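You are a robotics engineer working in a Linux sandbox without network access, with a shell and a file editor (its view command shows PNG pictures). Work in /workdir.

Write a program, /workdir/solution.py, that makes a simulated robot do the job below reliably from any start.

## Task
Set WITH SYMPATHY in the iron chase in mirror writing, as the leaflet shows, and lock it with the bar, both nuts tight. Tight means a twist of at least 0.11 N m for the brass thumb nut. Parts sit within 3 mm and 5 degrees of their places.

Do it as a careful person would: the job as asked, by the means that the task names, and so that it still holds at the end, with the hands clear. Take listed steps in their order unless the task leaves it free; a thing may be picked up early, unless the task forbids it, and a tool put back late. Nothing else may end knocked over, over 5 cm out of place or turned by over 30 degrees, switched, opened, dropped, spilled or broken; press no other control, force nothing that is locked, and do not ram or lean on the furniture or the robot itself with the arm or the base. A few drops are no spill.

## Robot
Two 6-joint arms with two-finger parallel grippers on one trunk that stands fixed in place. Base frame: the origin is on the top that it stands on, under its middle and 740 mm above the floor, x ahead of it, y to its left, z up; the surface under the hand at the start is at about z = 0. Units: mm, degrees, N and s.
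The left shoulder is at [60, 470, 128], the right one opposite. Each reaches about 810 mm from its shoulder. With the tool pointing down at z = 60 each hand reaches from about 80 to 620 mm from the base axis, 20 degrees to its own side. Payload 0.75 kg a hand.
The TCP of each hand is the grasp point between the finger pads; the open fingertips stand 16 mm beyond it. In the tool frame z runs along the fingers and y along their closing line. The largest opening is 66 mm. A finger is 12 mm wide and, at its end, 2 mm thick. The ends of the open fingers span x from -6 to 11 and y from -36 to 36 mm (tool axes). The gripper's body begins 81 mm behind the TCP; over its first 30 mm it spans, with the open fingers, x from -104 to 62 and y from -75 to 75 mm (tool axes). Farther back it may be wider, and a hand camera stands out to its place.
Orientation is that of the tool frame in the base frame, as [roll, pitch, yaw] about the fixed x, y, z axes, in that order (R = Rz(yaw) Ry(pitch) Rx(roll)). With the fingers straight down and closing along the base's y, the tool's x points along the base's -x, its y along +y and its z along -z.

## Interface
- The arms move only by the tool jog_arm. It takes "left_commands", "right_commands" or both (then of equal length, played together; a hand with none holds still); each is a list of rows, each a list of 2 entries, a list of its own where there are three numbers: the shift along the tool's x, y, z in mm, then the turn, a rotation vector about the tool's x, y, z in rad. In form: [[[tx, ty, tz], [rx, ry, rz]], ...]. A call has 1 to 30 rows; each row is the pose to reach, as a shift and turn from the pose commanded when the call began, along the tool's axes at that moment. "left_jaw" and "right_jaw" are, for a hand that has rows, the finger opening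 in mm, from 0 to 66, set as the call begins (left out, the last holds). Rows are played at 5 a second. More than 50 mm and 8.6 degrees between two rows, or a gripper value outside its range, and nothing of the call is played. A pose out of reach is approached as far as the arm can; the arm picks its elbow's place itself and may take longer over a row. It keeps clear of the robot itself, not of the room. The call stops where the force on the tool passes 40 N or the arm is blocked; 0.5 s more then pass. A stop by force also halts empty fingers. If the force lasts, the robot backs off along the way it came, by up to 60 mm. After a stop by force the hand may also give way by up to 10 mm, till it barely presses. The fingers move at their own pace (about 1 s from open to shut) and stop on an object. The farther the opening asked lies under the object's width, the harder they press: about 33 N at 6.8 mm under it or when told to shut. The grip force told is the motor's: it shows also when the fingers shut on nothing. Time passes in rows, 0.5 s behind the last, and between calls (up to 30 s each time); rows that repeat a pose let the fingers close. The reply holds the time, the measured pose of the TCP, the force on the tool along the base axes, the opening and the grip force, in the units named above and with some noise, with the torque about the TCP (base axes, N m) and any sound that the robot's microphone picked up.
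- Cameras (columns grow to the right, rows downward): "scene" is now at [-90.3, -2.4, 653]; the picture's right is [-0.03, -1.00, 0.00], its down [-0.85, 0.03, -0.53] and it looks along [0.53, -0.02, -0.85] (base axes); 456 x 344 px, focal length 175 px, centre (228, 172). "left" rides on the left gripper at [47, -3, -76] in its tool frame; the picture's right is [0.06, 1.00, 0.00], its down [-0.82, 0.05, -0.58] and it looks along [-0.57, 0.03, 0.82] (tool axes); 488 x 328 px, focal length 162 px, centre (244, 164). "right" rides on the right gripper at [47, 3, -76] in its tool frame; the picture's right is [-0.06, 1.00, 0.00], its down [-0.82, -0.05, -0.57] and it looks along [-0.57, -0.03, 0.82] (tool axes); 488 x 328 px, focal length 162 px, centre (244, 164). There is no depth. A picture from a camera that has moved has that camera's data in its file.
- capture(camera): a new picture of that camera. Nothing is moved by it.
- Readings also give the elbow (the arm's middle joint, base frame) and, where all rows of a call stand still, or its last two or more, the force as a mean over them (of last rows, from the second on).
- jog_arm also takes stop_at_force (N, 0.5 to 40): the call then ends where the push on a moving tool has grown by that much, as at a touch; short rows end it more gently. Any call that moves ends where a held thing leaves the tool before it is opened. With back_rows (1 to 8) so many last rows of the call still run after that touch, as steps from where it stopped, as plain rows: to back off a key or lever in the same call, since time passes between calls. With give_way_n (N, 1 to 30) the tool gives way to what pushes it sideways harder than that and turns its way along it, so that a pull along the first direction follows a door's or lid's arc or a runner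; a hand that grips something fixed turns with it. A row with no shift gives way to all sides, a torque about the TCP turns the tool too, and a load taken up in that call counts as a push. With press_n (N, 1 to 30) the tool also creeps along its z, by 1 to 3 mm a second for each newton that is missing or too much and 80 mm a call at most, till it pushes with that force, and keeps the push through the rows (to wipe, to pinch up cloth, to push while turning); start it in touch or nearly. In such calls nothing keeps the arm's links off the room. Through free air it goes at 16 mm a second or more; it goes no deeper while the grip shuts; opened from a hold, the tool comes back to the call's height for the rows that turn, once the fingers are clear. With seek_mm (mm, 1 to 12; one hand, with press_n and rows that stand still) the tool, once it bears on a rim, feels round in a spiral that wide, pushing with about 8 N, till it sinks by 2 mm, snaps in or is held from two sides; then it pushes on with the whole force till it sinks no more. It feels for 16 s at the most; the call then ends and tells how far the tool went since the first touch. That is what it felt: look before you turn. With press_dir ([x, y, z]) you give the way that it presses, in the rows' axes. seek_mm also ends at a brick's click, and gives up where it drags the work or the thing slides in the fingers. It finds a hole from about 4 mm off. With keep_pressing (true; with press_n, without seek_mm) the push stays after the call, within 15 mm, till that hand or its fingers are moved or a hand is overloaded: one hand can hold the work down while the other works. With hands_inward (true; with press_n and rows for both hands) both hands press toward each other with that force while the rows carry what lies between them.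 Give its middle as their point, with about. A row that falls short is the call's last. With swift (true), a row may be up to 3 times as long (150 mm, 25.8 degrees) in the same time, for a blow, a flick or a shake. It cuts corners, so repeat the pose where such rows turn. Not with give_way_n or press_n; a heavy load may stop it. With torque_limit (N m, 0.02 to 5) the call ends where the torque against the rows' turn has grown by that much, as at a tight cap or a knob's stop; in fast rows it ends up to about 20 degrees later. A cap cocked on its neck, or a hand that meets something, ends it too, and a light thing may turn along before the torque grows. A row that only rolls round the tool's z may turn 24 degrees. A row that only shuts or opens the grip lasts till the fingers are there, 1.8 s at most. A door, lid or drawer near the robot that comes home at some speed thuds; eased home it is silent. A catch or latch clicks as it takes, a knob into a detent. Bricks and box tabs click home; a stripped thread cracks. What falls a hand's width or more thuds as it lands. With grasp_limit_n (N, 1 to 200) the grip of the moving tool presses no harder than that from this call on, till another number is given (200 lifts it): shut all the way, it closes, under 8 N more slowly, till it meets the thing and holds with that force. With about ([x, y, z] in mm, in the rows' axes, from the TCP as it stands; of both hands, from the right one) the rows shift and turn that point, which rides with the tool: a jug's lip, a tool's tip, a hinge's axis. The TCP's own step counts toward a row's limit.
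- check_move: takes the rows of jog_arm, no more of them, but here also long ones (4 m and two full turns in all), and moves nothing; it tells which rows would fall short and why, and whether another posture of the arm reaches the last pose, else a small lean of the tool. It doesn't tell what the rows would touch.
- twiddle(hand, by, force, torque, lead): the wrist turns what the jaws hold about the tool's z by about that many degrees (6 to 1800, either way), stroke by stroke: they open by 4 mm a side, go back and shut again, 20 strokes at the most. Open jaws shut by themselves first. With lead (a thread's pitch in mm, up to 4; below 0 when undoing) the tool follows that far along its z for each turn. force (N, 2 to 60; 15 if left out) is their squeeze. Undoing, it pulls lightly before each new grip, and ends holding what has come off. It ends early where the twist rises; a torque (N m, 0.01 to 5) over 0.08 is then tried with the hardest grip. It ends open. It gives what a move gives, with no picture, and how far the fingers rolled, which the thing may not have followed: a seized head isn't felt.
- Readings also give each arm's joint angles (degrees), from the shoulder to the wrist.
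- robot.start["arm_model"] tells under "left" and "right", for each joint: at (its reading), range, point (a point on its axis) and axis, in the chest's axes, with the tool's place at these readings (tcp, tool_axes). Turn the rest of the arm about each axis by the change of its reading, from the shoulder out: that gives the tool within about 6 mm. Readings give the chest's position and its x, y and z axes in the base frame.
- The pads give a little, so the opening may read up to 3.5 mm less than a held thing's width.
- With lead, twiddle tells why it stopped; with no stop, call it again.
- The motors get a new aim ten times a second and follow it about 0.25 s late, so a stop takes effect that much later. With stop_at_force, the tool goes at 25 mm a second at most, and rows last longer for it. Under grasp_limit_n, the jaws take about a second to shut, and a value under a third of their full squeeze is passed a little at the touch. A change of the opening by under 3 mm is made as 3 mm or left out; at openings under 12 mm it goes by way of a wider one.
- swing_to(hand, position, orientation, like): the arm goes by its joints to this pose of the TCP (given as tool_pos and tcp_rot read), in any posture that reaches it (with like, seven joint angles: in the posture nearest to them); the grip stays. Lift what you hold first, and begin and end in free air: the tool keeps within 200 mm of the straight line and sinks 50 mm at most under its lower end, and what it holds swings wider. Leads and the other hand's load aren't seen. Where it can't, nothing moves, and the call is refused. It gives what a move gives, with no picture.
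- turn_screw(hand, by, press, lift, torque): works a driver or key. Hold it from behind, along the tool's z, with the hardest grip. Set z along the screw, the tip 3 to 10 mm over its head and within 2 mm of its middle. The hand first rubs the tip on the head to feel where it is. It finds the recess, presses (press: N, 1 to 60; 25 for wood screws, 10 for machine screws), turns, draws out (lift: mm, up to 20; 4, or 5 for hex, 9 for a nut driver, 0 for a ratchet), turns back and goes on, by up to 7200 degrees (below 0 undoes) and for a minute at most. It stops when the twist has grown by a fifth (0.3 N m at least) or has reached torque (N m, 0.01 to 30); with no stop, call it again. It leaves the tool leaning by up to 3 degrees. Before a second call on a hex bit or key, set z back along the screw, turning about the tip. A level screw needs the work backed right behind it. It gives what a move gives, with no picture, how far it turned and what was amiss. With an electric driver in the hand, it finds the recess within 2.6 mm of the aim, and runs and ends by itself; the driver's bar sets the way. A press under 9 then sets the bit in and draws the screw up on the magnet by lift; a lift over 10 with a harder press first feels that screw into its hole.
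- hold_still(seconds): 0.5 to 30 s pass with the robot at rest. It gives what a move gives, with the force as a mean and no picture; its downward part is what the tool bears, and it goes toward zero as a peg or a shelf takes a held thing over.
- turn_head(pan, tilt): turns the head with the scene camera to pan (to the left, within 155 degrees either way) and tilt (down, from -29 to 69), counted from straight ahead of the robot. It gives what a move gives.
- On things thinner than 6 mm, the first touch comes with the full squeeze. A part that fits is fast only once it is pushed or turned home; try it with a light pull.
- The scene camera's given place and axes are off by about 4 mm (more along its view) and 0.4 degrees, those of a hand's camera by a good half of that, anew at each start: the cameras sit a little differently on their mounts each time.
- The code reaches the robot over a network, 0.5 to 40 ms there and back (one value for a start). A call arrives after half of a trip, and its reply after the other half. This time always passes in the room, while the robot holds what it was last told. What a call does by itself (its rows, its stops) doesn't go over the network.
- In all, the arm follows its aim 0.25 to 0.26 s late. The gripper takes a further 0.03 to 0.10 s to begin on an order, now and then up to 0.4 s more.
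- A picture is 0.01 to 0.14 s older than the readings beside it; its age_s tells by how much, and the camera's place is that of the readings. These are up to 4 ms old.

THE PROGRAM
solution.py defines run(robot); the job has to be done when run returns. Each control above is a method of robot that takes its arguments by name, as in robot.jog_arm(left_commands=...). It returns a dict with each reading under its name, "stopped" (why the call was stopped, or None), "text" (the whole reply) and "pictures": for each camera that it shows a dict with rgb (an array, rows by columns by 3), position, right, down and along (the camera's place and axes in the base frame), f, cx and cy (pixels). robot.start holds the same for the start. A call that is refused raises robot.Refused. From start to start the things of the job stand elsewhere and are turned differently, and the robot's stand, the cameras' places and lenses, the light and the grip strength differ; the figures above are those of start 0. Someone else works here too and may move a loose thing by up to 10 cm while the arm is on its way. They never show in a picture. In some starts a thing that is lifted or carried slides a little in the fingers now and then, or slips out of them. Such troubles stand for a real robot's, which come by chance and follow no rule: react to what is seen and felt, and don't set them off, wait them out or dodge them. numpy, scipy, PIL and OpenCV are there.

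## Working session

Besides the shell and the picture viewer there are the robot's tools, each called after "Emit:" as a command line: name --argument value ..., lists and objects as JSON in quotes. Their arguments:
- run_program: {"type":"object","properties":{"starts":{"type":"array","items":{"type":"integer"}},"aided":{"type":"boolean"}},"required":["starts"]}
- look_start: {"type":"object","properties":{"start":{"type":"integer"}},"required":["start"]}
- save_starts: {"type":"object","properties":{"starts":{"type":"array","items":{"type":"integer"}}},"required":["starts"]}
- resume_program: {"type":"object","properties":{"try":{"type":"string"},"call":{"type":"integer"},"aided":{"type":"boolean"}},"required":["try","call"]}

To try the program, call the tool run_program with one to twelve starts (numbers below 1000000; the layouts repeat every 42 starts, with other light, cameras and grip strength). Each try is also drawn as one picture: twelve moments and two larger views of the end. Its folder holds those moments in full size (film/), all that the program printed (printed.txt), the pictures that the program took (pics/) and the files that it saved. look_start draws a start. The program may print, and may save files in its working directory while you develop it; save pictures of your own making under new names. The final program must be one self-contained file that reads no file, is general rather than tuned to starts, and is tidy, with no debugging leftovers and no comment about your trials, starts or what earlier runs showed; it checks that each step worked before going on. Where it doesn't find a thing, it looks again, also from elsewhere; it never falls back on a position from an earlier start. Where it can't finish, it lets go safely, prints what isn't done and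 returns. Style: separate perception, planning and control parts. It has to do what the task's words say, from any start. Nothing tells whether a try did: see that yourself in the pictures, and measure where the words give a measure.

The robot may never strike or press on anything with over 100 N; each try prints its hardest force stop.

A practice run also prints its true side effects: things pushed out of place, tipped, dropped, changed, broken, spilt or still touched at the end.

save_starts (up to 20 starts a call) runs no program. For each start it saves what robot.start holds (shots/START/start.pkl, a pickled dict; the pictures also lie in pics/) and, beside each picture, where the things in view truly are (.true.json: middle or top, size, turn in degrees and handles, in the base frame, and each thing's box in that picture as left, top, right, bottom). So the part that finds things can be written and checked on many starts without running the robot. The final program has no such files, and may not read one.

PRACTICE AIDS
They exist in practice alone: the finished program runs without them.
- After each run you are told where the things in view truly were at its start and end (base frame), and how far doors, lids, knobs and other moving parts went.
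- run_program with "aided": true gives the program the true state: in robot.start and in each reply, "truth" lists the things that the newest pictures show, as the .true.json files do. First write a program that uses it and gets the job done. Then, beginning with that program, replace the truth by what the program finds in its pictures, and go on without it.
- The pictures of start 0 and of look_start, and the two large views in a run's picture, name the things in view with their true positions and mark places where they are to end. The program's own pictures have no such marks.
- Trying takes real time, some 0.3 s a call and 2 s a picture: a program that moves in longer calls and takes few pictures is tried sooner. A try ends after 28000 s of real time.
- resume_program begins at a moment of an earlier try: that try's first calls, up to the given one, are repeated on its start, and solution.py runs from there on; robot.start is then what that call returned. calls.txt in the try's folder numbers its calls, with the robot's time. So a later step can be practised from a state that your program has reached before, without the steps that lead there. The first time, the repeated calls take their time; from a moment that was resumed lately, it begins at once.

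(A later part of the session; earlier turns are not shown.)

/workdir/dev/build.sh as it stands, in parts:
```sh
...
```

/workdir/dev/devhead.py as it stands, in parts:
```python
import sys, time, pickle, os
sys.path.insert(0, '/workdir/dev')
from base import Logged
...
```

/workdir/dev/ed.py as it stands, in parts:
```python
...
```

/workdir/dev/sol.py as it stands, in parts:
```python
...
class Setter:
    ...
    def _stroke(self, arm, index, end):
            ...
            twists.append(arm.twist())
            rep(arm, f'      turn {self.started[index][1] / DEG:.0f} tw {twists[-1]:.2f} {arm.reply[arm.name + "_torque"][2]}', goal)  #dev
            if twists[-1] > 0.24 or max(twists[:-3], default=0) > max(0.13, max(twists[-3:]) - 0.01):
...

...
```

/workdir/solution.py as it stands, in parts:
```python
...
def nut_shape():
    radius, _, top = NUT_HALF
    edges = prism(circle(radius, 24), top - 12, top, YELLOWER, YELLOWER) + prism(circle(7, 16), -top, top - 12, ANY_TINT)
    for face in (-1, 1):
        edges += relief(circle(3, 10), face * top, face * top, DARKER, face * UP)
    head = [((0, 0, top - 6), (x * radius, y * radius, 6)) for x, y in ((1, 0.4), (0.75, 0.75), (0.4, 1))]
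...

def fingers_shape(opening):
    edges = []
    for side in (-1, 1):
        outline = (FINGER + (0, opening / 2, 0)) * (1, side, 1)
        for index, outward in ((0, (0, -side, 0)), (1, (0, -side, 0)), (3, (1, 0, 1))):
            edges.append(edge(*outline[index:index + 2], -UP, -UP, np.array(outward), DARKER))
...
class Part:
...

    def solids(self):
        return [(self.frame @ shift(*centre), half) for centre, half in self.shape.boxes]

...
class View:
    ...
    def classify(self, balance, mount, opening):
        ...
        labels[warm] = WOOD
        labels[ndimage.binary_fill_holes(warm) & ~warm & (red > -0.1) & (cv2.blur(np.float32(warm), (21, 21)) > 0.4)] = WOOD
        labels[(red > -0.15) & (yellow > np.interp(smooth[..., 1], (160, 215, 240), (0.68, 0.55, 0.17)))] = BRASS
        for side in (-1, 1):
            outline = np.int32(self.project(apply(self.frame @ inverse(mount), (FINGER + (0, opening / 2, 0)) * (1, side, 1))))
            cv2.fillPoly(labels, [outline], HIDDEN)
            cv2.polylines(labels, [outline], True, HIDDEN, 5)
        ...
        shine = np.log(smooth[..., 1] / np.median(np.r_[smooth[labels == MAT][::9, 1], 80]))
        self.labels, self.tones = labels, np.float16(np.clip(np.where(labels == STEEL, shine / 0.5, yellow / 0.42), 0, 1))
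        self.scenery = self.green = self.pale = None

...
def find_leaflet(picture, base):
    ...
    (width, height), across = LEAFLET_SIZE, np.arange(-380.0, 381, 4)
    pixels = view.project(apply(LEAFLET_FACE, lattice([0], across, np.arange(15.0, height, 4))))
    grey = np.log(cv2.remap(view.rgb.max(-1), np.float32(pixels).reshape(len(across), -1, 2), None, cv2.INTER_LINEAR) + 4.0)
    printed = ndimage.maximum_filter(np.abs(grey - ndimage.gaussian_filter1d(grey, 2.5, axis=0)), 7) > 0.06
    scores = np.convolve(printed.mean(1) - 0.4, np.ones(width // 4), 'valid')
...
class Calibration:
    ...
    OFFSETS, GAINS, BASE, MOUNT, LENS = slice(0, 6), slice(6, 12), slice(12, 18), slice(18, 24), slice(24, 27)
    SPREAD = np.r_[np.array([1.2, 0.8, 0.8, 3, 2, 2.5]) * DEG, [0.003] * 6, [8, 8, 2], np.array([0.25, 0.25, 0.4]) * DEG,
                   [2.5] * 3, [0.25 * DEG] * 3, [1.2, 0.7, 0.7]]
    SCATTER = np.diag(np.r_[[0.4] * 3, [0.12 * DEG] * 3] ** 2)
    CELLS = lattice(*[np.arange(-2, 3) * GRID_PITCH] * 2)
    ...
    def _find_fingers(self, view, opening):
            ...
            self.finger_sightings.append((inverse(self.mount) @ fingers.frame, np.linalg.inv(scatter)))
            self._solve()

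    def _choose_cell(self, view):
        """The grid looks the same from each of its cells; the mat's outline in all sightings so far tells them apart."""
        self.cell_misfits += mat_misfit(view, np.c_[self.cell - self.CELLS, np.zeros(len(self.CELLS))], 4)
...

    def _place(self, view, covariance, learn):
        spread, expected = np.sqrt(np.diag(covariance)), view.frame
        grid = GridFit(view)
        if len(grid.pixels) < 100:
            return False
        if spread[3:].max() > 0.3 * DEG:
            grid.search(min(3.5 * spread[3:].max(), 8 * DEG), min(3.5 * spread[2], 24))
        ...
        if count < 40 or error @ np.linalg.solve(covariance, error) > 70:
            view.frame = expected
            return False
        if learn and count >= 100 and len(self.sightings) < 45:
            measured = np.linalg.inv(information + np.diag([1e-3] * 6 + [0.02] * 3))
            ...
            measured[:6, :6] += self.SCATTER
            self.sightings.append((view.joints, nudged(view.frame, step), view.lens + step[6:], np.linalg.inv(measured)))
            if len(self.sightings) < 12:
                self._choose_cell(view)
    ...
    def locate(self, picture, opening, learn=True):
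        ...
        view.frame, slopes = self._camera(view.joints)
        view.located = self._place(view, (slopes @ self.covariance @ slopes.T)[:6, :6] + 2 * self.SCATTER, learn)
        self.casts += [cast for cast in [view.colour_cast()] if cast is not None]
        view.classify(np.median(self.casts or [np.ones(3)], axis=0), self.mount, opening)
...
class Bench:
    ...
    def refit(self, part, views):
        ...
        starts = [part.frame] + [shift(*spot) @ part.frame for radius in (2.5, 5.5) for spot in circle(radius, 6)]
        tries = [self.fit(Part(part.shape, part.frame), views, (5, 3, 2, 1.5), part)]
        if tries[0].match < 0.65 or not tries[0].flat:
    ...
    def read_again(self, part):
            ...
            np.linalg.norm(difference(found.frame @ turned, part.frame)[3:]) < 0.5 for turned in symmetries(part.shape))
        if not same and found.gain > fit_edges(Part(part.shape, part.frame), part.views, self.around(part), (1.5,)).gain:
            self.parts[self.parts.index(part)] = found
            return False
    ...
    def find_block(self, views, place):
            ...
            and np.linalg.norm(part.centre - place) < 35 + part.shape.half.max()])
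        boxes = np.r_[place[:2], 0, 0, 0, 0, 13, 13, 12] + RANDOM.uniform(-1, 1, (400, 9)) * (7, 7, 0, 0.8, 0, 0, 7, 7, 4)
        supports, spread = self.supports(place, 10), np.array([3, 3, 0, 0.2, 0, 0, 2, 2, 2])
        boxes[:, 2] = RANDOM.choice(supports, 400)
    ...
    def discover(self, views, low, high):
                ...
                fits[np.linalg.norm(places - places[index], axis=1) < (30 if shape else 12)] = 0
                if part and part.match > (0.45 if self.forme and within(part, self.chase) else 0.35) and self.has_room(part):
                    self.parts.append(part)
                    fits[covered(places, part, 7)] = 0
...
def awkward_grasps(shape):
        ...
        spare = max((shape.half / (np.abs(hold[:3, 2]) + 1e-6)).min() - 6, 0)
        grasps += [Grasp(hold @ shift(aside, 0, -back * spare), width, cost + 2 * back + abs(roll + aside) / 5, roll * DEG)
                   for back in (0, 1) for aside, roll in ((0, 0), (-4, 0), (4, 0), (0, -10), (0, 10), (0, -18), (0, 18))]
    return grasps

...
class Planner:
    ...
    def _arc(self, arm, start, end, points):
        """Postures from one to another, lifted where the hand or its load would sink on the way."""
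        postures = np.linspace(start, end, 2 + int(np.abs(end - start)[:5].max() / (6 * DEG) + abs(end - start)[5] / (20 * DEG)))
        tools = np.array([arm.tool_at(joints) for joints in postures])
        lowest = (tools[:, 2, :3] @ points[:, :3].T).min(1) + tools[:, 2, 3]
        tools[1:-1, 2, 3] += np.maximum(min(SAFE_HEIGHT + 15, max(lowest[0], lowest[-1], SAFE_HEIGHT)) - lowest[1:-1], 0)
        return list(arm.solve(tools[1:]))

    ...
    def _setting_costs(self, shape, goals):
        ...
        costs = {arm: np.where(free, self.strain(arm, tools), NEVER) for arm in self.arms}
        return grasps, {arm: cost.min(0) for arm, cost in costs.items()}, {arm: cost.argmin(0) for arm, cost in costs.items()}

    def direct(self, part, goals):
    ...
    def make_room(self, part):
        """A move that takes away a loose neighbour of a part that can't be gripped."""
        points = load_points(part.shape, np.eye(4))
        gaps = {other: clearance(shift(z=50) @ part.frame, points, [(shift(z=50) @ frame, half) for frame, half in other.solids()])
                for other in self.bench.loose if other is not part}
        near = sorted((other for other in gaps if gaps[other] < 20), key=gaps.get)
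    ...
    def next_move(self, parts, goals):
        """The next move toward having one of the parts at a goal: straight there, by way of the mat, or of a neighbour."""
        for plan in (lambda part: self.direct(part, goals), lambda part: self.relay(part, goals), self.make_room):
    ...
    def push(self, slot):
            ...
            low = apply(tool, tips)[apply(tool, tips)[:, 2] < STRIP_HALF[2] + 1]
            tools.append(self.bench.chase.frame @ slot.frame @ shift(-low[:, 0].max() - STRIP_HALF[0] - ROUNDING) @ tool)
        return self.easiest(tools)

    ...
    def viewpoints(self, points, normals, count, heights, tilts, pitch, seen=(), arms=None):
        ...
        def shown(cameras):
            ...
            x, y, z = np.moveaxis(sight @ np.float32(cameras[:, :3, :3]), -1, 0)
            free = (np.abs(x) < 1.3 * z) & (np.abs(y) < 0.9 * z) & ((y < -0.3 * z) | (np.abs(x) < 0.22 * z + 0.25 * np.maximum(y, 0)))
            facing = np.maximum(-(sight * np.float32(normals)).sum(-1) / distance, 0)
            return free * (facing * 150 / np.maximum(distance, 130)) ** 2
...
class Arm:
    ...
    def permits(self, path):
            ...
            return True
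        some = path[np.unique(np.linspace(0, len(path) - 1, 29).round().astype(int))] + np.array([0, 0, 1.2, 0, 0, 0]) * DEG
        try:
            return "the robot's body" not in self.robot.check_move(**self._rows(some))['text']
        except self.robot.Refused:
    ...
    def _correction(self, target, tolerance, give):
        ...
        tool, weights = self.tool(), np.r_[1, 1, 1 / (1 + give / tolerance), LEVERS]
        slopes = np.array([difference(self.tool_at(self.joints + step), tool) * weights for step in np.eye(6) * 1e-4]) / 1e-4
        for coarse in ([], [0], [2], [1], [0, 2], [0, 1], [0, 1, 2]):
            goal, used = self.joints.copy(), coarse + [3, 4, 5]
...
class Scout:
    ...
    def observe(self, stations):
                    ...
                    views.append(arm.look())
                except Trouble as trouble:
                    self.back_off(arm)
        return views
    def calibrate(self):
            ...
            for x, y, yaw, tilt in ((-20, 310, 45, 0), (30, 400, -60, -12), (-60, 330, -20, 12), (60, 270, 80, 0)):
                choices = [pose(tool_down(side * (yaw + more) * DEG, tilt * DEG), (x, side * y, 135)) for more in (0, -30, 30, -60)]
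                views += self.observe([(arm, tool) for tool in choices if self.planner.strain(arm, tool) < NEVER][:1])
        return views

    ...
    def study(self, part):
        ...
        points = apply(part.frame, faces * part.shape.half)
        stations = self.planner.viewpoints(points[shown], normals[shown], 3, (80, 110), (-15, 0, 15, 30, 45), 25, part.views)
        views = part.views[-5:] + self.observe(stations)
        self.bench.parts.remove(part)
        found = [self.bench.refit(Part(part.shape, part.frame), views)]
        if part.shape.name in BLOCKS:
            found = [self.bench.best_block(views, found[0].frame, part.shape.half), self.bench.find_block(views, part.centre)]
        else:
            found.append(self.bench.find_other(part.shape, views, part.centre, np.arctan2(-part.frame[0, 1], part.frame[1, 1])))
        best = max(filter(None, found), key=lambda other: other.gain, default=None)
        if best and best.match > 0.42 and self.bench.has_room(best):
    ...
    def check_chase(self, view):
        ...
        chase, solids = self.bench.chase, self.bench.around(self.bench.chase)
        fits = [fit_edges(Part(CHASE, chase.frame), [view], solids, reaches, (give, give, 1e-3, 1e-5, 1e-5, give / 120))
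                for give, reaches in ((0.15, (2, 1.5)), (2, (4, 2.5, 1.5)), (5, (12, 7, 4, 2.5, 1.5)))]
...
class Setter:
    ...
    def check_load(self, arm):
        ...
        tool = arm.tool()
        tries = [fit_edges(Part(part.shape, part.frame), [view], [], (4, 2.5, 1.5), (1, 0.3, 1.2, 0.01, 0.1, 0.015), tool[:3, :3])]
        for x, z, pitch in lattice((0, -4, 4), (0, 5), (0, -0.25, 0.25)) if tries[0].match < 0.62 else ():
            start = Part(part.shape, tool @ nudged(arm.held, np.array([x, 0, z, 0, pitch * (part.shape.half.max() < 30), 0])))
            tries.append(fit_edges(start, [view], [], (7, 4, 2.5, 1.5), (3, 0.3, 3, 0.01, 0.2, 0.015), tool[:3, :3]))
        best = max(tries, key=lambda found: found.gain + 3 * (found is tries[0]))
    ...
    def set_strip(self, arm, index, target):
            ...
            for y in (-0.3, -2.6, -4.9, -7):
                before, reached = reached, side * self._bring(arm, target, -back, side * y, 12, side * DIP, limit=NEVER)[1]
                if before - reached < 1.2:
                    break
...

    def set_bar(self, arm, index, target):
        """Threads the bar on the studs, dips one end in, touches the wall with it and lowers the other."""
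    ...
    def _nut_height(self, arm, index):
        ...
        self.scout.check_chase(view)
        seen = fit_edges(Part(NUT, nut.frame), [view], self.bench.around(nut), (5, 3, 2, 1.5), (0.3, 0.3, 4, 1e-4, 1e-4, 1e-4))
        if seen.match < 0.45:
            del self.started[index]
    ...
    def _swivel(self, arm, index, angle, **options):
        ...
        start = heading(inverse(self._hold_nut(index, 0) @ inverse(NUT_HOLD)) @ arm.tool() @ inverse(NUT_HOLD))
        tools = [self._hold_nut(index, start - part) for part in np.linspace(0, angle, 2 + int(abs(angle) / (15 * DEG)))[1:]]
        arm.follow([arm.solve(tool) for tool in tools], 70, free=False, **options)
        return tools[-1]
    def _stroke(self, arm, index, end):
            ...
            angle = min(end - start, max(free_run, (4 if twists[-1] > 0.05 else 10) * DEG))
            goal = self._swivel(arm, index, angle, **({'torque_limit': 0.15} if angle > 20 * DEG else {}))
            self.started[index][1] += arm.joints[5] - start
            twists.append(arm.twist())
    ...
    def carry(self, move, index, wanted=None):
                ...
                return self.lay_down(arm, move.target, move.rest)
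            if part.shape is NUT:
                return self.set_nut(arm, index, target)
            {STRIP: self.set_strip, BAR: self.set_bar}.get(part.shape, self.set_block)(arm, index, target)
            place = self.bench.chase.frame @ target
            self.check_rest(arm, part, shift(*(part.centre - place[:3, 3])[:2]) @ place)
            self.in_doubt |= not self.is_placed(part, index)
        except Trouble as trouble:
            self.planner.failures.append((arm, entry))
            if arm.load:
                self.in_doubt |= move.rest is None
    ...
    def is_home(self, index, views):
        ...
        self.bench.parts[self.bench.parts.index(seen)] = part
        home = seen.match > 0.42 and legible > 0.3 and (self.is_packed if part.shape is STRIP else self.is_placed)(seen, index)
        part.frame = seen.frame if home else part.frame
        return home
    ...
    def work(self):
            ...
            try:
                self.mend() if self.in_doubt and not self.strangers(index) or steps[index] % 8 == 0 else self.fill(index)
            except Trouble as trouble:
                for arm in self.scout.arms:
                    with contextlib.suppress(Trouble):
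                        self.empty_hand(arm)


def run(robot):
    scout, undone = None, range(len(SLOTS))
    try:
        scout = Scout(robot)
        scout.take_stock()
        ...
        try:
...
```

```bash
cd /workdir; sed -n 1,204p src/40*
```

```text
# ======================================================================================================
# Perception: the parts
# ======================================================================================================

RANDOM = np.random.default_rng(0)
FLAT = (3, 3, 1e-3, 1e-5, 1e-5, 0.15)
CUBE_TURNS = Rotation.create_group('O').as_matrix().round()


def ray_hits(eye, rays, solids, margin=0.0):
    """How far along each of the rays it enters each of the solids; infinite where it misses."""
    frames, halves = np.array([frame for frame, _ in solids]), np.array([half - margin for _, half in solids])[:, None]
    start = (eye - frames[:, None, :3, 3]) @ frames[:, :3, :3]
    pace = 1 / (rays @ frames[:, :3, :3] + 1e-9)
    first, second = (-halves - start) * pace, (halves - start) * pace
    enter, leave = np.minimum(first, second).max(-1), np.maximum(first, second).min(-1)
    return np.where((enter < leave) & (leave > 0), enter, np.inf)


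def screened(eye, points, solids):
    """Which of the points lie behind one of the solids, seen from the eye."""
    if not len(solids) or not len(points):
        return np.zeros(len(points), bool)
    return (ray_hits(eye, points - eye, solids, 0.6) < 1).any(0)


def scenery(view, parts):
    """The colour class and the tone that each pixel would have if there were only these upright parts."""
    depths, colours = np.full(view.labels.shape, np.inf), np.zeros_like(view.labels)
    tones = np.zeros(view.labels.shape, np.float32)
    for part in parts:
        pixels = np.argwhere(view.outline(part).T)
        depth = ray_hits(view.frame[:3, 3], view.rays(pixels + 0.5) @ view.frame[:3, :3].T, part.solids()).min(0)
        front = depth < depths[pixels[:, 1], pixels[:, 0]]
        at = pixels[front, 1], pixels[front, 0]
        depths[at], colours[at], tones[at] = depth[front], part.shape.colour, part.shape.tone
        if part.shape.name in BLOCKS:
            face = apply(inverse(part.frame), view.on_level(pixels[front] + 0.5, part.centre[2] + BLOCK_HEIGHT / 2 - 1))
            tones[at] *= 1 - part.shape.ink[np.int32(np.clip(face[:, :2] + (24, 16), 0, (47, 31))) @ (32, 1)]
    return colours, tones


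def foreground(view, parts, shape):
    """A copy of a view without these parts: they count as hidden where they look like the shape, else as mat."""
    colours, tones = view.scenery = view.scenery or scenery(view, parts)
    known = (view.labels == shape.colour) & ndimage.maximum_filter(colours == shape.colour, 5)
    known &= (view.tones > ndimage.minimum_filter(tones, 3) - 0.35) & (view.tones < ndimage.maximum_filter(tones, 3) + 0.35)
    result = copy.copy(view)
    result.labels = np.where(known, np.where(np.abs(view.tones - shape.tone) < 0.4, HIDDEN, MAT), view.labels)
    return result


def views_of(views, points, count):
    """The views that show most of these points, and show them largest."""
    merit = [(view.labels_at(points) != HIDDEN).mean() / np.linalg.norm(points.mean(0) - view.frame[:3, 3]) ** 2
             for view in views]
    return [views[index] for index in np.argsort(merit)[::-1][:count] if merit[index] > 1 / 600 ** 2]


def visible_edges(view, edges, frame, solids):
    toward = unit(apply(inverse(frame), view.frame[:3, 3]) - edges[:, :3])
    facing = np.minimum((edges[:, 6:9] * toward).sum(1), (edges[:, 9:12] * toward).sum(1))
    edges = edges[facing > edges[:, 18]]
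    points = apply(frame, edges[:, :3])
    return edges[(view.labels_at(points) != HIDDEN) & ~screened(view.frame[:3, 3], points, solids)]


def find_edges(view, edges, frame, reach):
    """Searches across each edge's image. Returns the normals, the offsets found, their clarity and weight."""
    points = apply(frame, edges[:, :3])
    pixels = view.project(points)
    along = 10 * (view.project(points + 0.1 * edges[:, 3:6] @ frame[:3, :3].T) - pixels)
    outward = view.project(points + 0.1 * edges[:, 12:15] @ frame[:3, :3].T) - pixels
    tangent = unit(along)
    normal = tangent[:, ::-1] * (1, -1)
    normal *= np.where((normal * outward).sum(1, keepdims=True) < 0, -1, 1)
    offsets = np.arange(-reach - 1.5, reach + 1.6, 0.5)
    profile = 0
    for aside in (-0.8, 0, 0.8):
        at = ((pixels + aside * tangent - 0.5)[:, None] + normal[:, None] * offsets[:, None]).astype(np.float32)
        profile = profile + cv2.remap(view.rgb, at, None, cv2.INTER_CUBIC, borderMode=cv2.BORDER_REPLICATE) / 3
    step = (profile[:, :-4] - profile[:, 4:]) * view.balance
    size = np.linalg.norm(step, axis=-1)
    clarity = size / np.sqrt(profile[:, 2:-2].mean(-1) + 20)
    peak = (size[:, 1:-1] >= size[:, :-2]) & (size[:, 1:-1] > size[:, 2:])
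    tinted = (step[:, 1:-1] * edges[:, None, 15:18]).sum(-1) >= -0.03 * size[:, 1:-1]
    merit = np.sqrt(clarity[:, 1:-1]) * peak * tinted / (1 + (offsets[3:-3] / reach) ** 2)
    each, best = np.arange(len(edges)), merit.argmax(1) + 1
    before, top, after = (size[each, best + k] for k in (-1, 0, 1))
    found = offsets[best + 2] + 0.25 * np.clip((after - before) / np.maximum(2 * top - before - after, 1e-6), -1, 1)
    clarity = np.clip(clarity[each, best] / 1.2, 0, 1) ** 2 * (merit.max(1) > 0)
    return normal, (pixels * normal).sum(1) + found, clarity, np.minimum(np.linalg.norm(along, axis=1) / 3, 1)


def fit_edges(part, views, solids, reaches, spread=(5, 5, 5, 0.2, 0.2, 0.2), axes=np.eye(3)):
    """Moves a part till its edges lie on those in the views; spread tells how far, along and about the axes."""
    start, axes = part.frame, np.kron(np.eye(2), axes)
    prior = axes @ np.diag(np.array(spread, float) ** -2) @ axes.T
    own = part.solids() if len(part.shape.boxes) > 1 else []
    shown = [(view, visible_edges(view, part.shape.edges, start, solids + own)) for view in views]
    shown = [(view, edges) for view, edges in shown if len(edges)]
    part.match = part.gain = part.support = 0.0
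    if not shown:
        return part
    local = np.vstack([edges[:, :3] for _, edges in shown])
    cameras = np.concatenate([np.tile(view.frame, (len(edges), 1, 1)) for view, edges in shown])
    lenses = np.vstack([np.tile(view.lens, (len(edges), 1)) for view, edges in shown])
    for reach in reaches:
        normal, target, clarity, weight = map(np.concatenate, zip(*[
            find_edges(view, edges, part.frame, reach) for view, edges in shown]))
        plane = np.c_[normal * lenses[:, :1], (normal * lenses[:, 1:]).sum(1) - target]
        plane = np.einsum('nij,nj->ni', cameras[:, :3, :3], plane)
        for width in (reach / 2, reach / 3, reach / 4):
            points = apply(part.frame, local)
            sight = points - cameras[:, :3, 3]
            slope = plane / (sight * cameras[:, :3, 2]).sum(1, keepdims=True)
            error, slope = (slope * sight).sum(1), np.c_[slope, np.cross(points - part.centre, slope)]
            trust = weight * clarity / (1 + (error / width) ** 2) ** 2
            information = slope.T @ (slope * trust[:, None])
            pull = prior @ difference(start, part.frame) - slope.T @ (trust * error)
            part.frame = nudged(part.frame, np.linalg.solve(information + prior, pull))
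    matched = weight * clarity / (1 + (error / 0.7) ** 4)
    part.support, part.information = weight.sum(), information
    part.match, part.gain = matched.sum() / (part.support + 3), matched.sum() - 0.4 * part.support
    return part


def box_rotations(boxes):
    tilts = Rotation.from_rotvec(np.c_[boxes[:, 4:6], np.zeros(len(boxes))])
    return (tilts * Rotation.from_rotvec(boxes[:, 3:4] * UP)).as_matrix()


class Silhouettes:
    """Rates boxes (x, y, foot, yaw, two tilts, half size) by the area of one colour that their images cover."""

    SIGNS = lattice(*[(-1, 1)] * 3)
    # Each face's corners, in the order in which they run round it as seen from outside.
    FACES = np.array([[0, 1, 3, 2], [0, 4, 5, 1], [0, 2, 6, 4], [4, 6, 7, 5], [2, 3, 7, 6], [1, 5, 7, 3]])
    EDGES = np.array([pair for pair in itertools.combinations(range(8), 2) if pair[0] ^ pair[1] in (1, 2, 4)])

    def __init__(self, views, worth, place, known=()):
        self.views, self.sums = views, []
        for view in views:
            area, taken = np.float32(worth)[view.labels], np.any([view.outline(part) for part in known], 0)
            sums = np.cumsum(cv2.GaussianBlur(np.where(taken, np.minimum(area, 0), area), (0, 0), 1), axis=1)
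            sums -= sums[:, int(np.clip(view.project(place)[0], 0, sums.shape[1] - 1)), None]
            sight = place - view.frame[:3, 3]
            self.sums.append(sums * np.float32(150 * (sight @ view.frame[:3, 2]) ** 3 / (sight @ sight) / view.lens[0] ** 2))
        rounds = [set(zip(face, np.roll(face, -1))) for face in self.FACES]
        self.sense = np.array([[((b, a) in sides) - ((a, b) in sides) for a, b in self.EDGES] for sides in rounds])

    def rate(self, boxes):
        rotations, halves = box_rotations(boxes), boxes[:, 6:]
        centres = boxes[:, :3] + (np.abs(rotations[:, 2]) * halves).sum(1, keepdims=True) * UP
        corners = centres[:, None] + (self.SIGNS * halves[:, None]) @ rotations.transpose(0, 2, 1)
        count = 6 if halves.max() < 30 else 16
        places, total = ((np.arange(count) + 0.5) / count)[:, None], 0
        for view, sums in zip(self.views, self.sums):
            eye = np.einsum('nj,nji->ni', view.frame[:3, 3] - centres, rotations)
            outline = np.c_[eye < -halves, eye > halves] @ self.sense
            pixels = view.project(corners)
            start, run = pixels[:, self.EDGES[:, 0]], pixels[:, self.EDGES[:, 1]] - pixels[:, self.EDGES[:, 0]]
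            at = np.clip(start[:, :, None] + run[:, :, None] * places - (1, 0.5), -9, 999).astype(np.float32)
            values = cv2.remap(sums, at.reshape(len(boxes), -1, 2), None, cv2.INTER_LINEAR, borderMode=cv2.BORDER_REPLICATE)
            area = (values.reshape(len(boxes), 12, count).mean(2) * run[..., 1] * outline).sum(1)
            total = total + area * (((corners - view.frame[:3, 3]) @ view.frame[:3, 2]).min(1) > 20)
        return total / len(self.views)

    def search(self, boxes, spread, penalty=lambda boxes: 0, rounds=14):
        for index in range(rounds + 1):
            best = boxes[np.argsort(penalty(boxes) - self.rate(boxes))[:10]]
            steps = RANDOM.normal(size=(110, 9)) * (RANDOM.random((110, 9)) < 0.6) * spread * 0.84 ** index
            boxes = np.vstack([best, best[RANDOM.integers(len(best), size=110)] + steps])
        box = best[:1]
        rotation, half = box_rotations(box)[0], box[0, 6:]
        return pose(rotation, box[0, :3] + np.abs(rotation[2]) @ half * UP), half


def block_misfit(boxes):
    """How far the sizes of boxes are from that of any block."""
    halves = boxes[:, 6:][:, list(itertools.permutations(range(3)))]
    return 4 * ((halves - np.clip(halves, (5.8, 14.9, 10.5), (22.2, 14.9, 11))) ** 2).sum(2).min(1)


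def ink_on_face(views, frame, solids):
    """How much of each square millimetre of a block's glyph face looks inked, and how well it is seen."""
    points = apply(frame, lattice(np.arange(48) - 23.5, np.arange(32) - 15.5, [BLOCK_HEIGHT / 2 - 1]))
    ink, weight = np.zeros((2, len(points)))
    for view in views:
        sight = view.frame[:3, 3] - apply(frame, UP * BLOCK_HEIGHT / 2)
        facing = unit(sight) @ frame[:3, 2]
        if facing > 0.25:
            seen = np.nonzero(view.labels_at(points) == WOOD)[0]
            seen = seen[~screened(view.frame[:3, 3], points[seen], solids)]
            sharpness = (facing * 150 / np.linalg.norm(sight)) ** 2
            ink[seen] += sharpness * (1 - view.labels_at(points[seen], view.tones))
            weight[seen] += sharpness
    return ink / (weight + 1e-9), weight / (weight + 0.3)


def legibility(part, views, solids):
    """How much of a block's glyph is seen where it should be: near 1 for all, 0 or less for none."""
```

```bash
cd /workdir; cp -r src tmp/src_037pre; python3 - <<'E'
import sys; sys.path.insert(0,'/workdir/dev')
from ed import *
sub('20','''top - 12, top, YELLOWER, YELLOWER) + prism(circle(7, 16), -top, top - 12, ANY_TINT)
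''','''top - 12, top, YELLOWER, YELLOWER)
    edges += prism(circle(7, 16), -top, top - 12, ANY_TINT)
''')
sub('30','''        labels[ndimage.binary_fill_holes(warm) & ~warm & (red > -0.1) & (cv2.blur(np.float32(warm), (21, 21)) > 0.4)] = WOOD
''','''        labels[ndimage.binary_fill_holes(warm) & (red > -0.1) & (cv2.blur(np.float32(warm), (21, 21)) > 0.4)] = WOOD
''')
sub('30','''            outline = np.int32(self.project(apply(self.frame @ inverse(mount), (FINGER + (0, opening / 2, 0)) * (1, side, 1))))
''','''            outline = np.int32(self.project(apply(self.frame @ inverse(mount), finger_outline(opening, side))))
''')
sub('20','''def fingers_shape(opening):
    edges = []
    for side in (-1, 1):
        outline = (FINGER + (0, opening / 2, 0)) * (1, side, 1)
''','''def finger_outline(opening, side):
    return (FINGER + (0, opening / 2, 0)) * (1, side, 1)


def fingers_shape(opening):
    edges = []
    for side in (-1, 1):
        outline = finger_outline(opening, side)
''')
sub('30','''        self.labels, self.tones = labels, np.float16(np.clip(np.where(labels == STEEL, shine / 0.5, yellow / 0.42), 0, 1))
''','''        self.labels = labels
        self.tones = np.float16(np.clip(np.where(labels == STEEL, shine / 0.5, yellow / 0.42), 0, 1))
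''')
sub('30','''    pixels = view.project(apply(LEAFLET_FACE, lattice([0], across, np.arange(15.0, height, 4))))
    grey = np.log(cv2.remap(view.rgb.max(-1), np.float32(pixels).reshape(len(across), -1, 2), None, cv2.INTER_LINEAR) + 4.0)
''','''    pixels = np.float32(view.project(apply(LEAFLET_FACE, lattice([0], across, np.arange(15.0, height, 4)))))
    grey = np.log(cv2.remap(view.rgb.max(-1), pixels.reshape(len(across), -1, 2), None, cv2.INTER_LINEAR) + 4.0)
''')
sub('30','''    SPREAD = np.r_[np.array([1.2, 0.8, 0.8, 3, 2, 2.5]) * DEG, [0.003] * 6, [8, 8, 2], np.array([0.25, 0.25, 0.4]) * DEG,
                   [2.5] * 3, [0.25 * DEG] * 3, [1.2, 0.7, 0.7]]
''','''    SPREAD = np.r_[np.array([1.2, 0.8, 0.8, 3, 2, 2.5]) * DEG, [0.003] * 6,
                   [8, 8, 2], np.array([0.25, 0.25, 0.4]) * DEG, [2.5] * 3, [0.25 * DEG] * 3, [1.2, 0.7, 0.7]]
''')
sub('30',"""the mat's outline in all sightings so far tells them apart.""","""the mat's outline in the sightings tells them apart.""")
sub('30','''            self.sightings.append((view.joints, nudged(view.frame, step), view.lens + step[6:], np.linalg.inv(measured)))
''','''            weight = np.linalg.inv(measured)
            self.sightings.append((view.joints, nudged(view.frame, step), view.lens + step[6:], weight))
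''')
sub('30','''        view.located = self._place(view, (slopes @ self.covariance @ slopes.T)[:6, :6] + 2 * self.SCATTER, learn)
''','''        count = len(self.sightings)  #dev
        self._place(view, (slopes @ self.covariance @ slopes.T)[:6, :6] + 2 * self.SCATTER, learn)
        view.located = not np.allclose(view.frame, self._camera(view.joints)[0]) or count < len(self.sightings)  #dev
''')
sub('30','''    def _place(self, view, covariance, learn):
''','''    def _place(self, view, covariance, learn):
        """Corrects a view's pose by the mat's grid, unless too little of that is seen or it fits too badly."""
''')
sub('30','''        if len(grid.pixels) < 100:
            return False
''','''        if len(grid.pixels) < 100:
            return
''')
sub('30','''            view.frame = expected
            return False
        if learn and''','''            view.frame = expected
        elif learn and''')
sub('30','''                self._solve()
        return True
''','''                self._solve()
''')
sub('40','''    known &= (view.tones > ndimage.minimum_filter(tones, 3) - 0.35) & (view.tones < ndimage.maximum_filter(tones, 3) + 0.35)
''','''    known &= view.tones > ndimage.minimum_filter(tones, 3) - 0.35
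    known &= view.tones < ndimage.maximum_filter(tones, 3) + 0.35
''')
sub('40','''            self.sums.append(sums * np.float32(150 * (sight @ view.frame[:3, 2]) ** 3 / (sight @ sight) / view.lens[0] ** 2))
''','''            pixel_worth = 150 * (sight @ view.frame[:3, 2]) ** 3 / (sight @ sight) / view.lens[0] ** 2
            self.sums.append(sums * np.float32(pixel_worth))
''')
sub('40','''            at = np.clip(start[:, :, None] + run[:, :, None] * places - (1, 0.5), -9, 999).astype(np.float32)
            values = cv2.remap(sums, at.reshape(len(boxes), -1, 2), None, cv2.INTER_LINEAR, borderMode=cv2.BORDER_REPLICATE)
''','''            at = np.clip(start[:, :, None] + run[:, :, None] * places - (1, 0.5), -9, 999).reshape(len(boxes), -1, 2)
            values = cv2.remap(sums, np.float32(at), None, cv2.INTER_LINEAR, borderMode=cv2.BORDER_REPLICATE)
''')
sub('40','''        if not same and found.gain > fit_edges(Part(part.shape, part.frame), part.views, self.around(part), (1.5,)).gain:
''','''        if not same and found.gain > fit_edges(part.guess(), part.views, self.around(part), (1.5,)).gain:
''')
sub('20','''    def solids(self):
''','''    def guess(self):
        """A copy that can be fitted without moving this part."""
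        return Part(self.shape, self.frame)

    def solids(self):
''')
sub('40','''        boxes = np.r_[place[:2], 0, 0, 0, 0, 13, 13, 12] + RANDOM.uniform(-1, 1, (400, 9)) * (7, 7, 0, 0.8, 0, 0, 7, 7, 4)
''','''        boxes = RANDOM.uniform(-1, 1, (400, 9)) * (7, 7, 0, 0.8, 0, 0, 7, 7, 4)
        boxes += np.r_[place[:2], 0, 0, 0, 0, 13, 13, 12]
''')
sub('40','''                if part and part.match > (0.45 if self.forme and within(part, self.chase) else 0.35) and self.has_room(part):
''','''                enough = 0.45 if part and self.forme and within(part, self.chase) else 0.35
                if part and part.match > enough and self.has_room(part):
''')
sub('60','''        grasps += [Grasp(hold @ shift(aside, 0, -back * spare), width, cost + 2 * back + abs(roll + aside) / 5, roll * DEG)
                   for back in (0, 1) for aside, roll in ((0, 0), (-4, 0), (4, 0), (0, -10), (0, 10), (0, -18), (0, 18))]
''','''        for back in (0, 1):
            for aside, roll in ((0, 0), (-4, 0), (4, 0), (0, -10), (0, 10), (0, -18), (0, 18)):
                extra = 2 * back + abs(roll + aside) / 5
                grasps.append(Grasp(hold @ shift(aside, 0, -back * spare), width, cost + extra, roll * DEG))
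''')
sub('60','''        postures = np.linspace(start, end, 2 + int(np.abs(end - start)[:5].max() / (6 * DEG) + abs(end - start)[5] / (20 * DEG)))
''','''        turns = np.abs(end - start) / DEG
        postures = np.linspace(start, end, 2 + int(turns[:5].max() / 6 + turns[5] / 20))
''')
sub('60','''        tools[1:-1, 2, 3] += np.maximum(min(SAFE_HEIGHT + 15, max(lowest[0], lowest[-1], SAFE_HEIGHT)) - lowest[1:-1], 0)
''','''        floor = np.clip(max(lowest[0], lowest[-1]), SAFE_HEIGHT, SAFE_HEIGHT + 15)
        tools[1:-1, 2, 3] += np.maximum(floor - lowest[1:-1], 0)
''')
sub('60','''        return grasps, {arm: cost.min(0) for arm, cost in costs.items()}, {arm: cost.argmin(0) for arm, cost in costs.items()}
''','''        return grasps, {arm: costs[arm].min(0) for arm in costs}, {arm: costs[arm].argmin(0) for arm in costs}
''')
sub('60','''        points = load_points(part.shape, np.eye(4))
        gaps = {other: clearance(shift(z=50) @ part.frame, points, [(shift(z=50) @ frame, half) for frame, half in other.solids()])
''','''        points, lift = load_points(part.shape, np.eye(4)), shift(z=50)
        gaps = {other: clearance(lift @ part.frame, points, [(lift @ frame, half) for frame, half in other.solids()])
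''')
sub('60','''"""The next move toward having one of the parts at a goal: straight there, by way of the mat, or of a neighbour."""''','''"""The next move toward having one of the parts at a goal: straight there, by the mat, or a neighbour away."""''')
sub('60','''            tools.append(self.bench.chase.frame @ slot.frame @ shift(-low[:, 0].max() - STRIP_HALF[0] - ROUNDING) @ tool)
''','''            behind = shift(-low[:, 0].max() - STRIP_HALF[0] - ROUNDING)
            tools.append(self.bench.chase.frame @ slot.frame @ behind @ tool)
''')
sub('60','''            free = (np.abs(x) < 1.3 * z) & (np.abs(y) < 0.9 * z) & ((y < -0.3 * z) | (np.abs(x) < 0.22 * z + 0.25 * np.maximum(y, 0)))
''','''            past_fingers = (y < -0.3 * z) | (np.abs(x) < 0.22 * z + 0.25 * np.maximum(y, 0))
            free = (np.abs(x) < 1.3 * z) & (np.abs(y) < 0.9 * z) & past_fingers
''')
sub('70','''        some = path[np.unique(np.linspace(0, len(path) - 1, 29).round().astype(int))] + np.array([0, 0, 1.2, 0, 0, 0]) * DEG
''','''        some = path[np.unique(np.linspace(0, len(path) - 1, 29).round().astype(int))]
        some[:, 2] += 1.2 * DEG
''')
sub('70','''        slopes = np.array([difference(self.tool_at(self.joints + step), tool) * weights for step in np.eye(6) * 1e-4]) / 1e-4
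''','''        slopes = np.array([difference(self.tool_at(self.joints + 1e-4 * axis), tool) for axis in np.eye(6)])
        slopes *= weights / 1e-4
''')
sub('80','''                choices = [pose(tool_down(side * (yaw + more) * DEG, tilt * DEG), (x, side * y, 135)) for more in (0, -30, 30, -60)]
''','''                choices = [pose(tool_down(side * (yaw + more) * DEG, tilt * DEG), (x, side * y, 135))
                           for more in (0, -30, 30, -60)]
''')
sub('80','''        stations = self.planner.viewpoints(points[shown], normals[shown], 3, (80, 110), (-15, 0, 15, 30, 45), 25, part.views)
''','''        stations = self.planner.viewpoints(points[shown], normals[shown], 3, (80, 110), (-15, 0, 15, 30, 45), 25,
                                           part.views)
''')
sub('80','''            found = [self.bench.best_block(views, found[0].frame, part.shape.half), self.bench.find_block(views, part.centre)]
''','''            found = [self.bench.best_block(views, found[0].frame, part.shape.half),
                     self.bench.find_block(views, part.centre)]
''')
sub('80','''            found.append(self.bench.find_other(part.shape, views, part.centre, np.arctan2(-part.frame[0, 1], part.frame[1, 1])))
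''','''            yaw = np.arctan2(-part.frame[0, 1], part.frame[1, 1])
            found.append(self.bench.find_other(part.shape, views, part.centre, yaw))
''')
sub('80','''        tries = [fit_edges(Part(part.shape, part.frame), [view], [], (4, 2.5, 1.5), (1, 0.3, 1.2, 0.01, 0.1, 0.015), tool[:3, :3])]
        for x, z, pitch in lattice((0, -4, 4), (0, 5), (0, -0.25, 0.25)) if tries[0].match < 0.62 else ():
            start = Part(part.shape, tool @ nudged(arm.held, np.array([x, 0, z, 0, pitch * (part.shape.half.max() < 30), 0])))
''','''        tries = [fit_edges(part.guess(), [view], [], (4, 2.5, 1.5), (1, 0.3, 1.2, 0.01, 0.1, 0.015), tool[:3, :3])]
        for x, z, pitch in lattice((0, -4, 4), (0, 5), (0, -0.25, 0.25)) if tries[0].match < 0.62 else ():
            slip = np.array([x, 0, z, 0, pitch * (part.shape.half.max() < 30), 0])
            start = Part(part.shape, tool @ nudged(arm.held, slip))
''')
sub('80','''                before, reached = reached, side * self._bring(arm, target, -back, side * y, 12, side * DIP, limit=NEVER)[1]
''','''                before = reached
                reached = side * self._bring(arm, target, -back, side * y, 12, side * DIP, limit=NEVER)[1]
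''')
sub('80','''        seen = fit_edges(Part(NUT, nut.frame), [view], self.bench.around(nut), (5, 3, 2, 1.5), (0.3, 0.3, 4, 1e-4, 1e-4, 1e-4))
''','''        seen = fit_edges(nut.guess(), [view], self.bench.around(nut), (5, 3, 2, 1.5), (0.3, 0.3, 4, 1e-4, 1e-4, 1e-4))
''')
sub('80','''        tools = [self._hold_nut(index, start - part) for part in np.linspace(0, angle, 2 + int(abs(angle) / (15 * DEG)))[1:]]
''','''        yaws = np.linspace(start, start - angle, 2 + int(abs(angle) / (15 * DEG)))
        tools = [self._hold_nut(index, yaw) for yaw in yaws[1:]]
''')
sub('80','''            goal = self._swivel(arm, index, angle, **({'torque_limit': 0.15} if angle > 20 * DEG else {}))
''','''            self._swivel(arm, index, angle, **({'torque_limit': 0.15} if angle > 20 * DEG else {}))
''')
sub('80','''{arm.reply[arm.name + "_torque"][2]}', goal)''','''{arm.reply[arm.name + "_torque"][2]}', arm.tool())''')
sub('80','''        home = seen.match > 0.42 and legible > 0.3 and (self.is_packed if part.shape is STRIP else self.is_placed)(seen, index)
''','''        lies_right = self.is_packed if part.shape is STRIP else self.is_placed
        home = seen.match > 0.42 and legible > 0.3 and lies_right(seen, index)
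''')
sub('80','''                self.mend() if self.in_doubt and not self.strangers(index) or steps[index] % 8 == 0 else self.fill(index)
''','''                if self.in_doubt and not self.strangers(index) or steps[index] % 8 == 0:
                    self.mend()
                else:
                    self.fill(index)
''')
import re,glob
for f in glob.glob('/workdir/src/[48]0*'):
    s=open(f).read(); s=s.replace('Part(part.shape, part.frame)','part.guess()').replace('Part(CHASE, chase.frame)','chase.guess()')
    s=s.replace("except Trouble as trouble:\n                    say('  view failed', trouble)","except Trouble:\n                    say('  view failed', sys.exc_info()[1])").replace("except Trouble as trouble:\n            say('trouble', trouble)","except Trouble:\n            say('trouble', sys.exc_info()[1])").replace("except Trouble as trouble:\n                say('TROUBLE', trouble)","except Trouble:\n                say('TROUBLE', sys.exc_info()[1])")
    open(f,'w').write(s)
sub('80','''            if part.shape is NUT:
                return self.set_nut(arm, index, target)
            {STRIP: self.set_strip, BAR: self.set_bar}.get(part.shape, self.set_block)(arm, index, target)
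''','''            if part.shape is NUT:
                return self.set_nut(arm, index, target)
            if part.shape is BAR:
                self.set_bar(arm, target)
            elif part.shape is STRIP:
                self.set_strip(arm, index, target)
            else:
                self.set_block(arm, index, target)
''')
sub('80','def set_bar(self, arm, index, target):','def set_bar(self, arm, target):')
sub('80','''                for arm in self.scout.arms:
                    with contextlib.suppress(Trouble):
                        self.empty_hand(arm)
''','''                self.empty_hands()

    def empty_hands(self):
        for arm in self.scout.arms:
            with contextlib.suppress(Trouble):
                self.empty_hand(arm)

    def stand_clear(self):
        """Lets go of everything and parks the arms."""
        self.empty_hands()
        for arm in self.scout.arms:
            with contextlib.suppress(Trouble):
                self.scout.park(arm)
''')
s=open(glob.glob('/workdir/src/80*')[0]).read()
s=s[:s.index('def run(robot):')]+'''def run(robot):
    robot = Logged(robot)  #dev
    try:
        setter = Setter(Scout(robot))
    except Trouble as trouble:
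        print(f'Nothing is set: {trouble}.')
        return
    try:
        setter.scout.take_stock()
        setter.work()
        undone = setter.faults()
    except Exception as error:
        say(traceback.format_exc())  #dev
        print(f'Stopped: {error}.')
        undone = [index for index, part in enumerate(setter.filled) if not part]
    setter.stand_clear()
    print('Not in place: ' + ', '.join(SLOTS[index].shape.name for index in undone) if undone else 'Set and locked.')
'''
open(glob.glob('/workdir/src/80*')[0],'w').write(s)
E
cat dev/devhead.py | head -14; dev/build.sh final; python3 dev/unused.py; awk 'length>120{print FILENAME":"FNR": "$0}' solution.py
```

```text
import sys, time, pickle, os
sys.path.insert(0, '/workdir/dev')
from base import Logged
np.set_printoptions(precision=2, suppress=True, linewidth=200)
cv2.setNumThreads(1)
_log = open('dev.txt' if '/runs/' in os.getcwd() else os.environ.get('DEVLOG', '/dev/null'), 'w', buffering=1)
KIND, STOP, START, DD = ["survey"], [99], [0], np.array([1, 1, 1, 57.3, 57.3, 57.3])
def say(*a): print(*a, file=_log)
def desc(p): return f"{p.shape.name}({p.centre[0]:.1f},{p.centre[1]:.1f},{p.centre[2]:.1f}) y{heading(p.frame)/DEG:.0f} t{lean(p.frame)/DEG:.0f} m{p.match:.2f} g{p.gain:.0f} v{len(p.views)}{'F' * p.flat}{'?' * (not p.sure)}"
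def rep(a, label, T):
    r = a.reply; t = a.tool()
    say(label, 't', r['clock'], (difference(t, T) * DD).round(1), 'F', r[a.name + '_wrist_force'], 'o', r[a.name + '_opening'], r[a.name + '_grasp_force'])
unused import numpy
undefined set()
```

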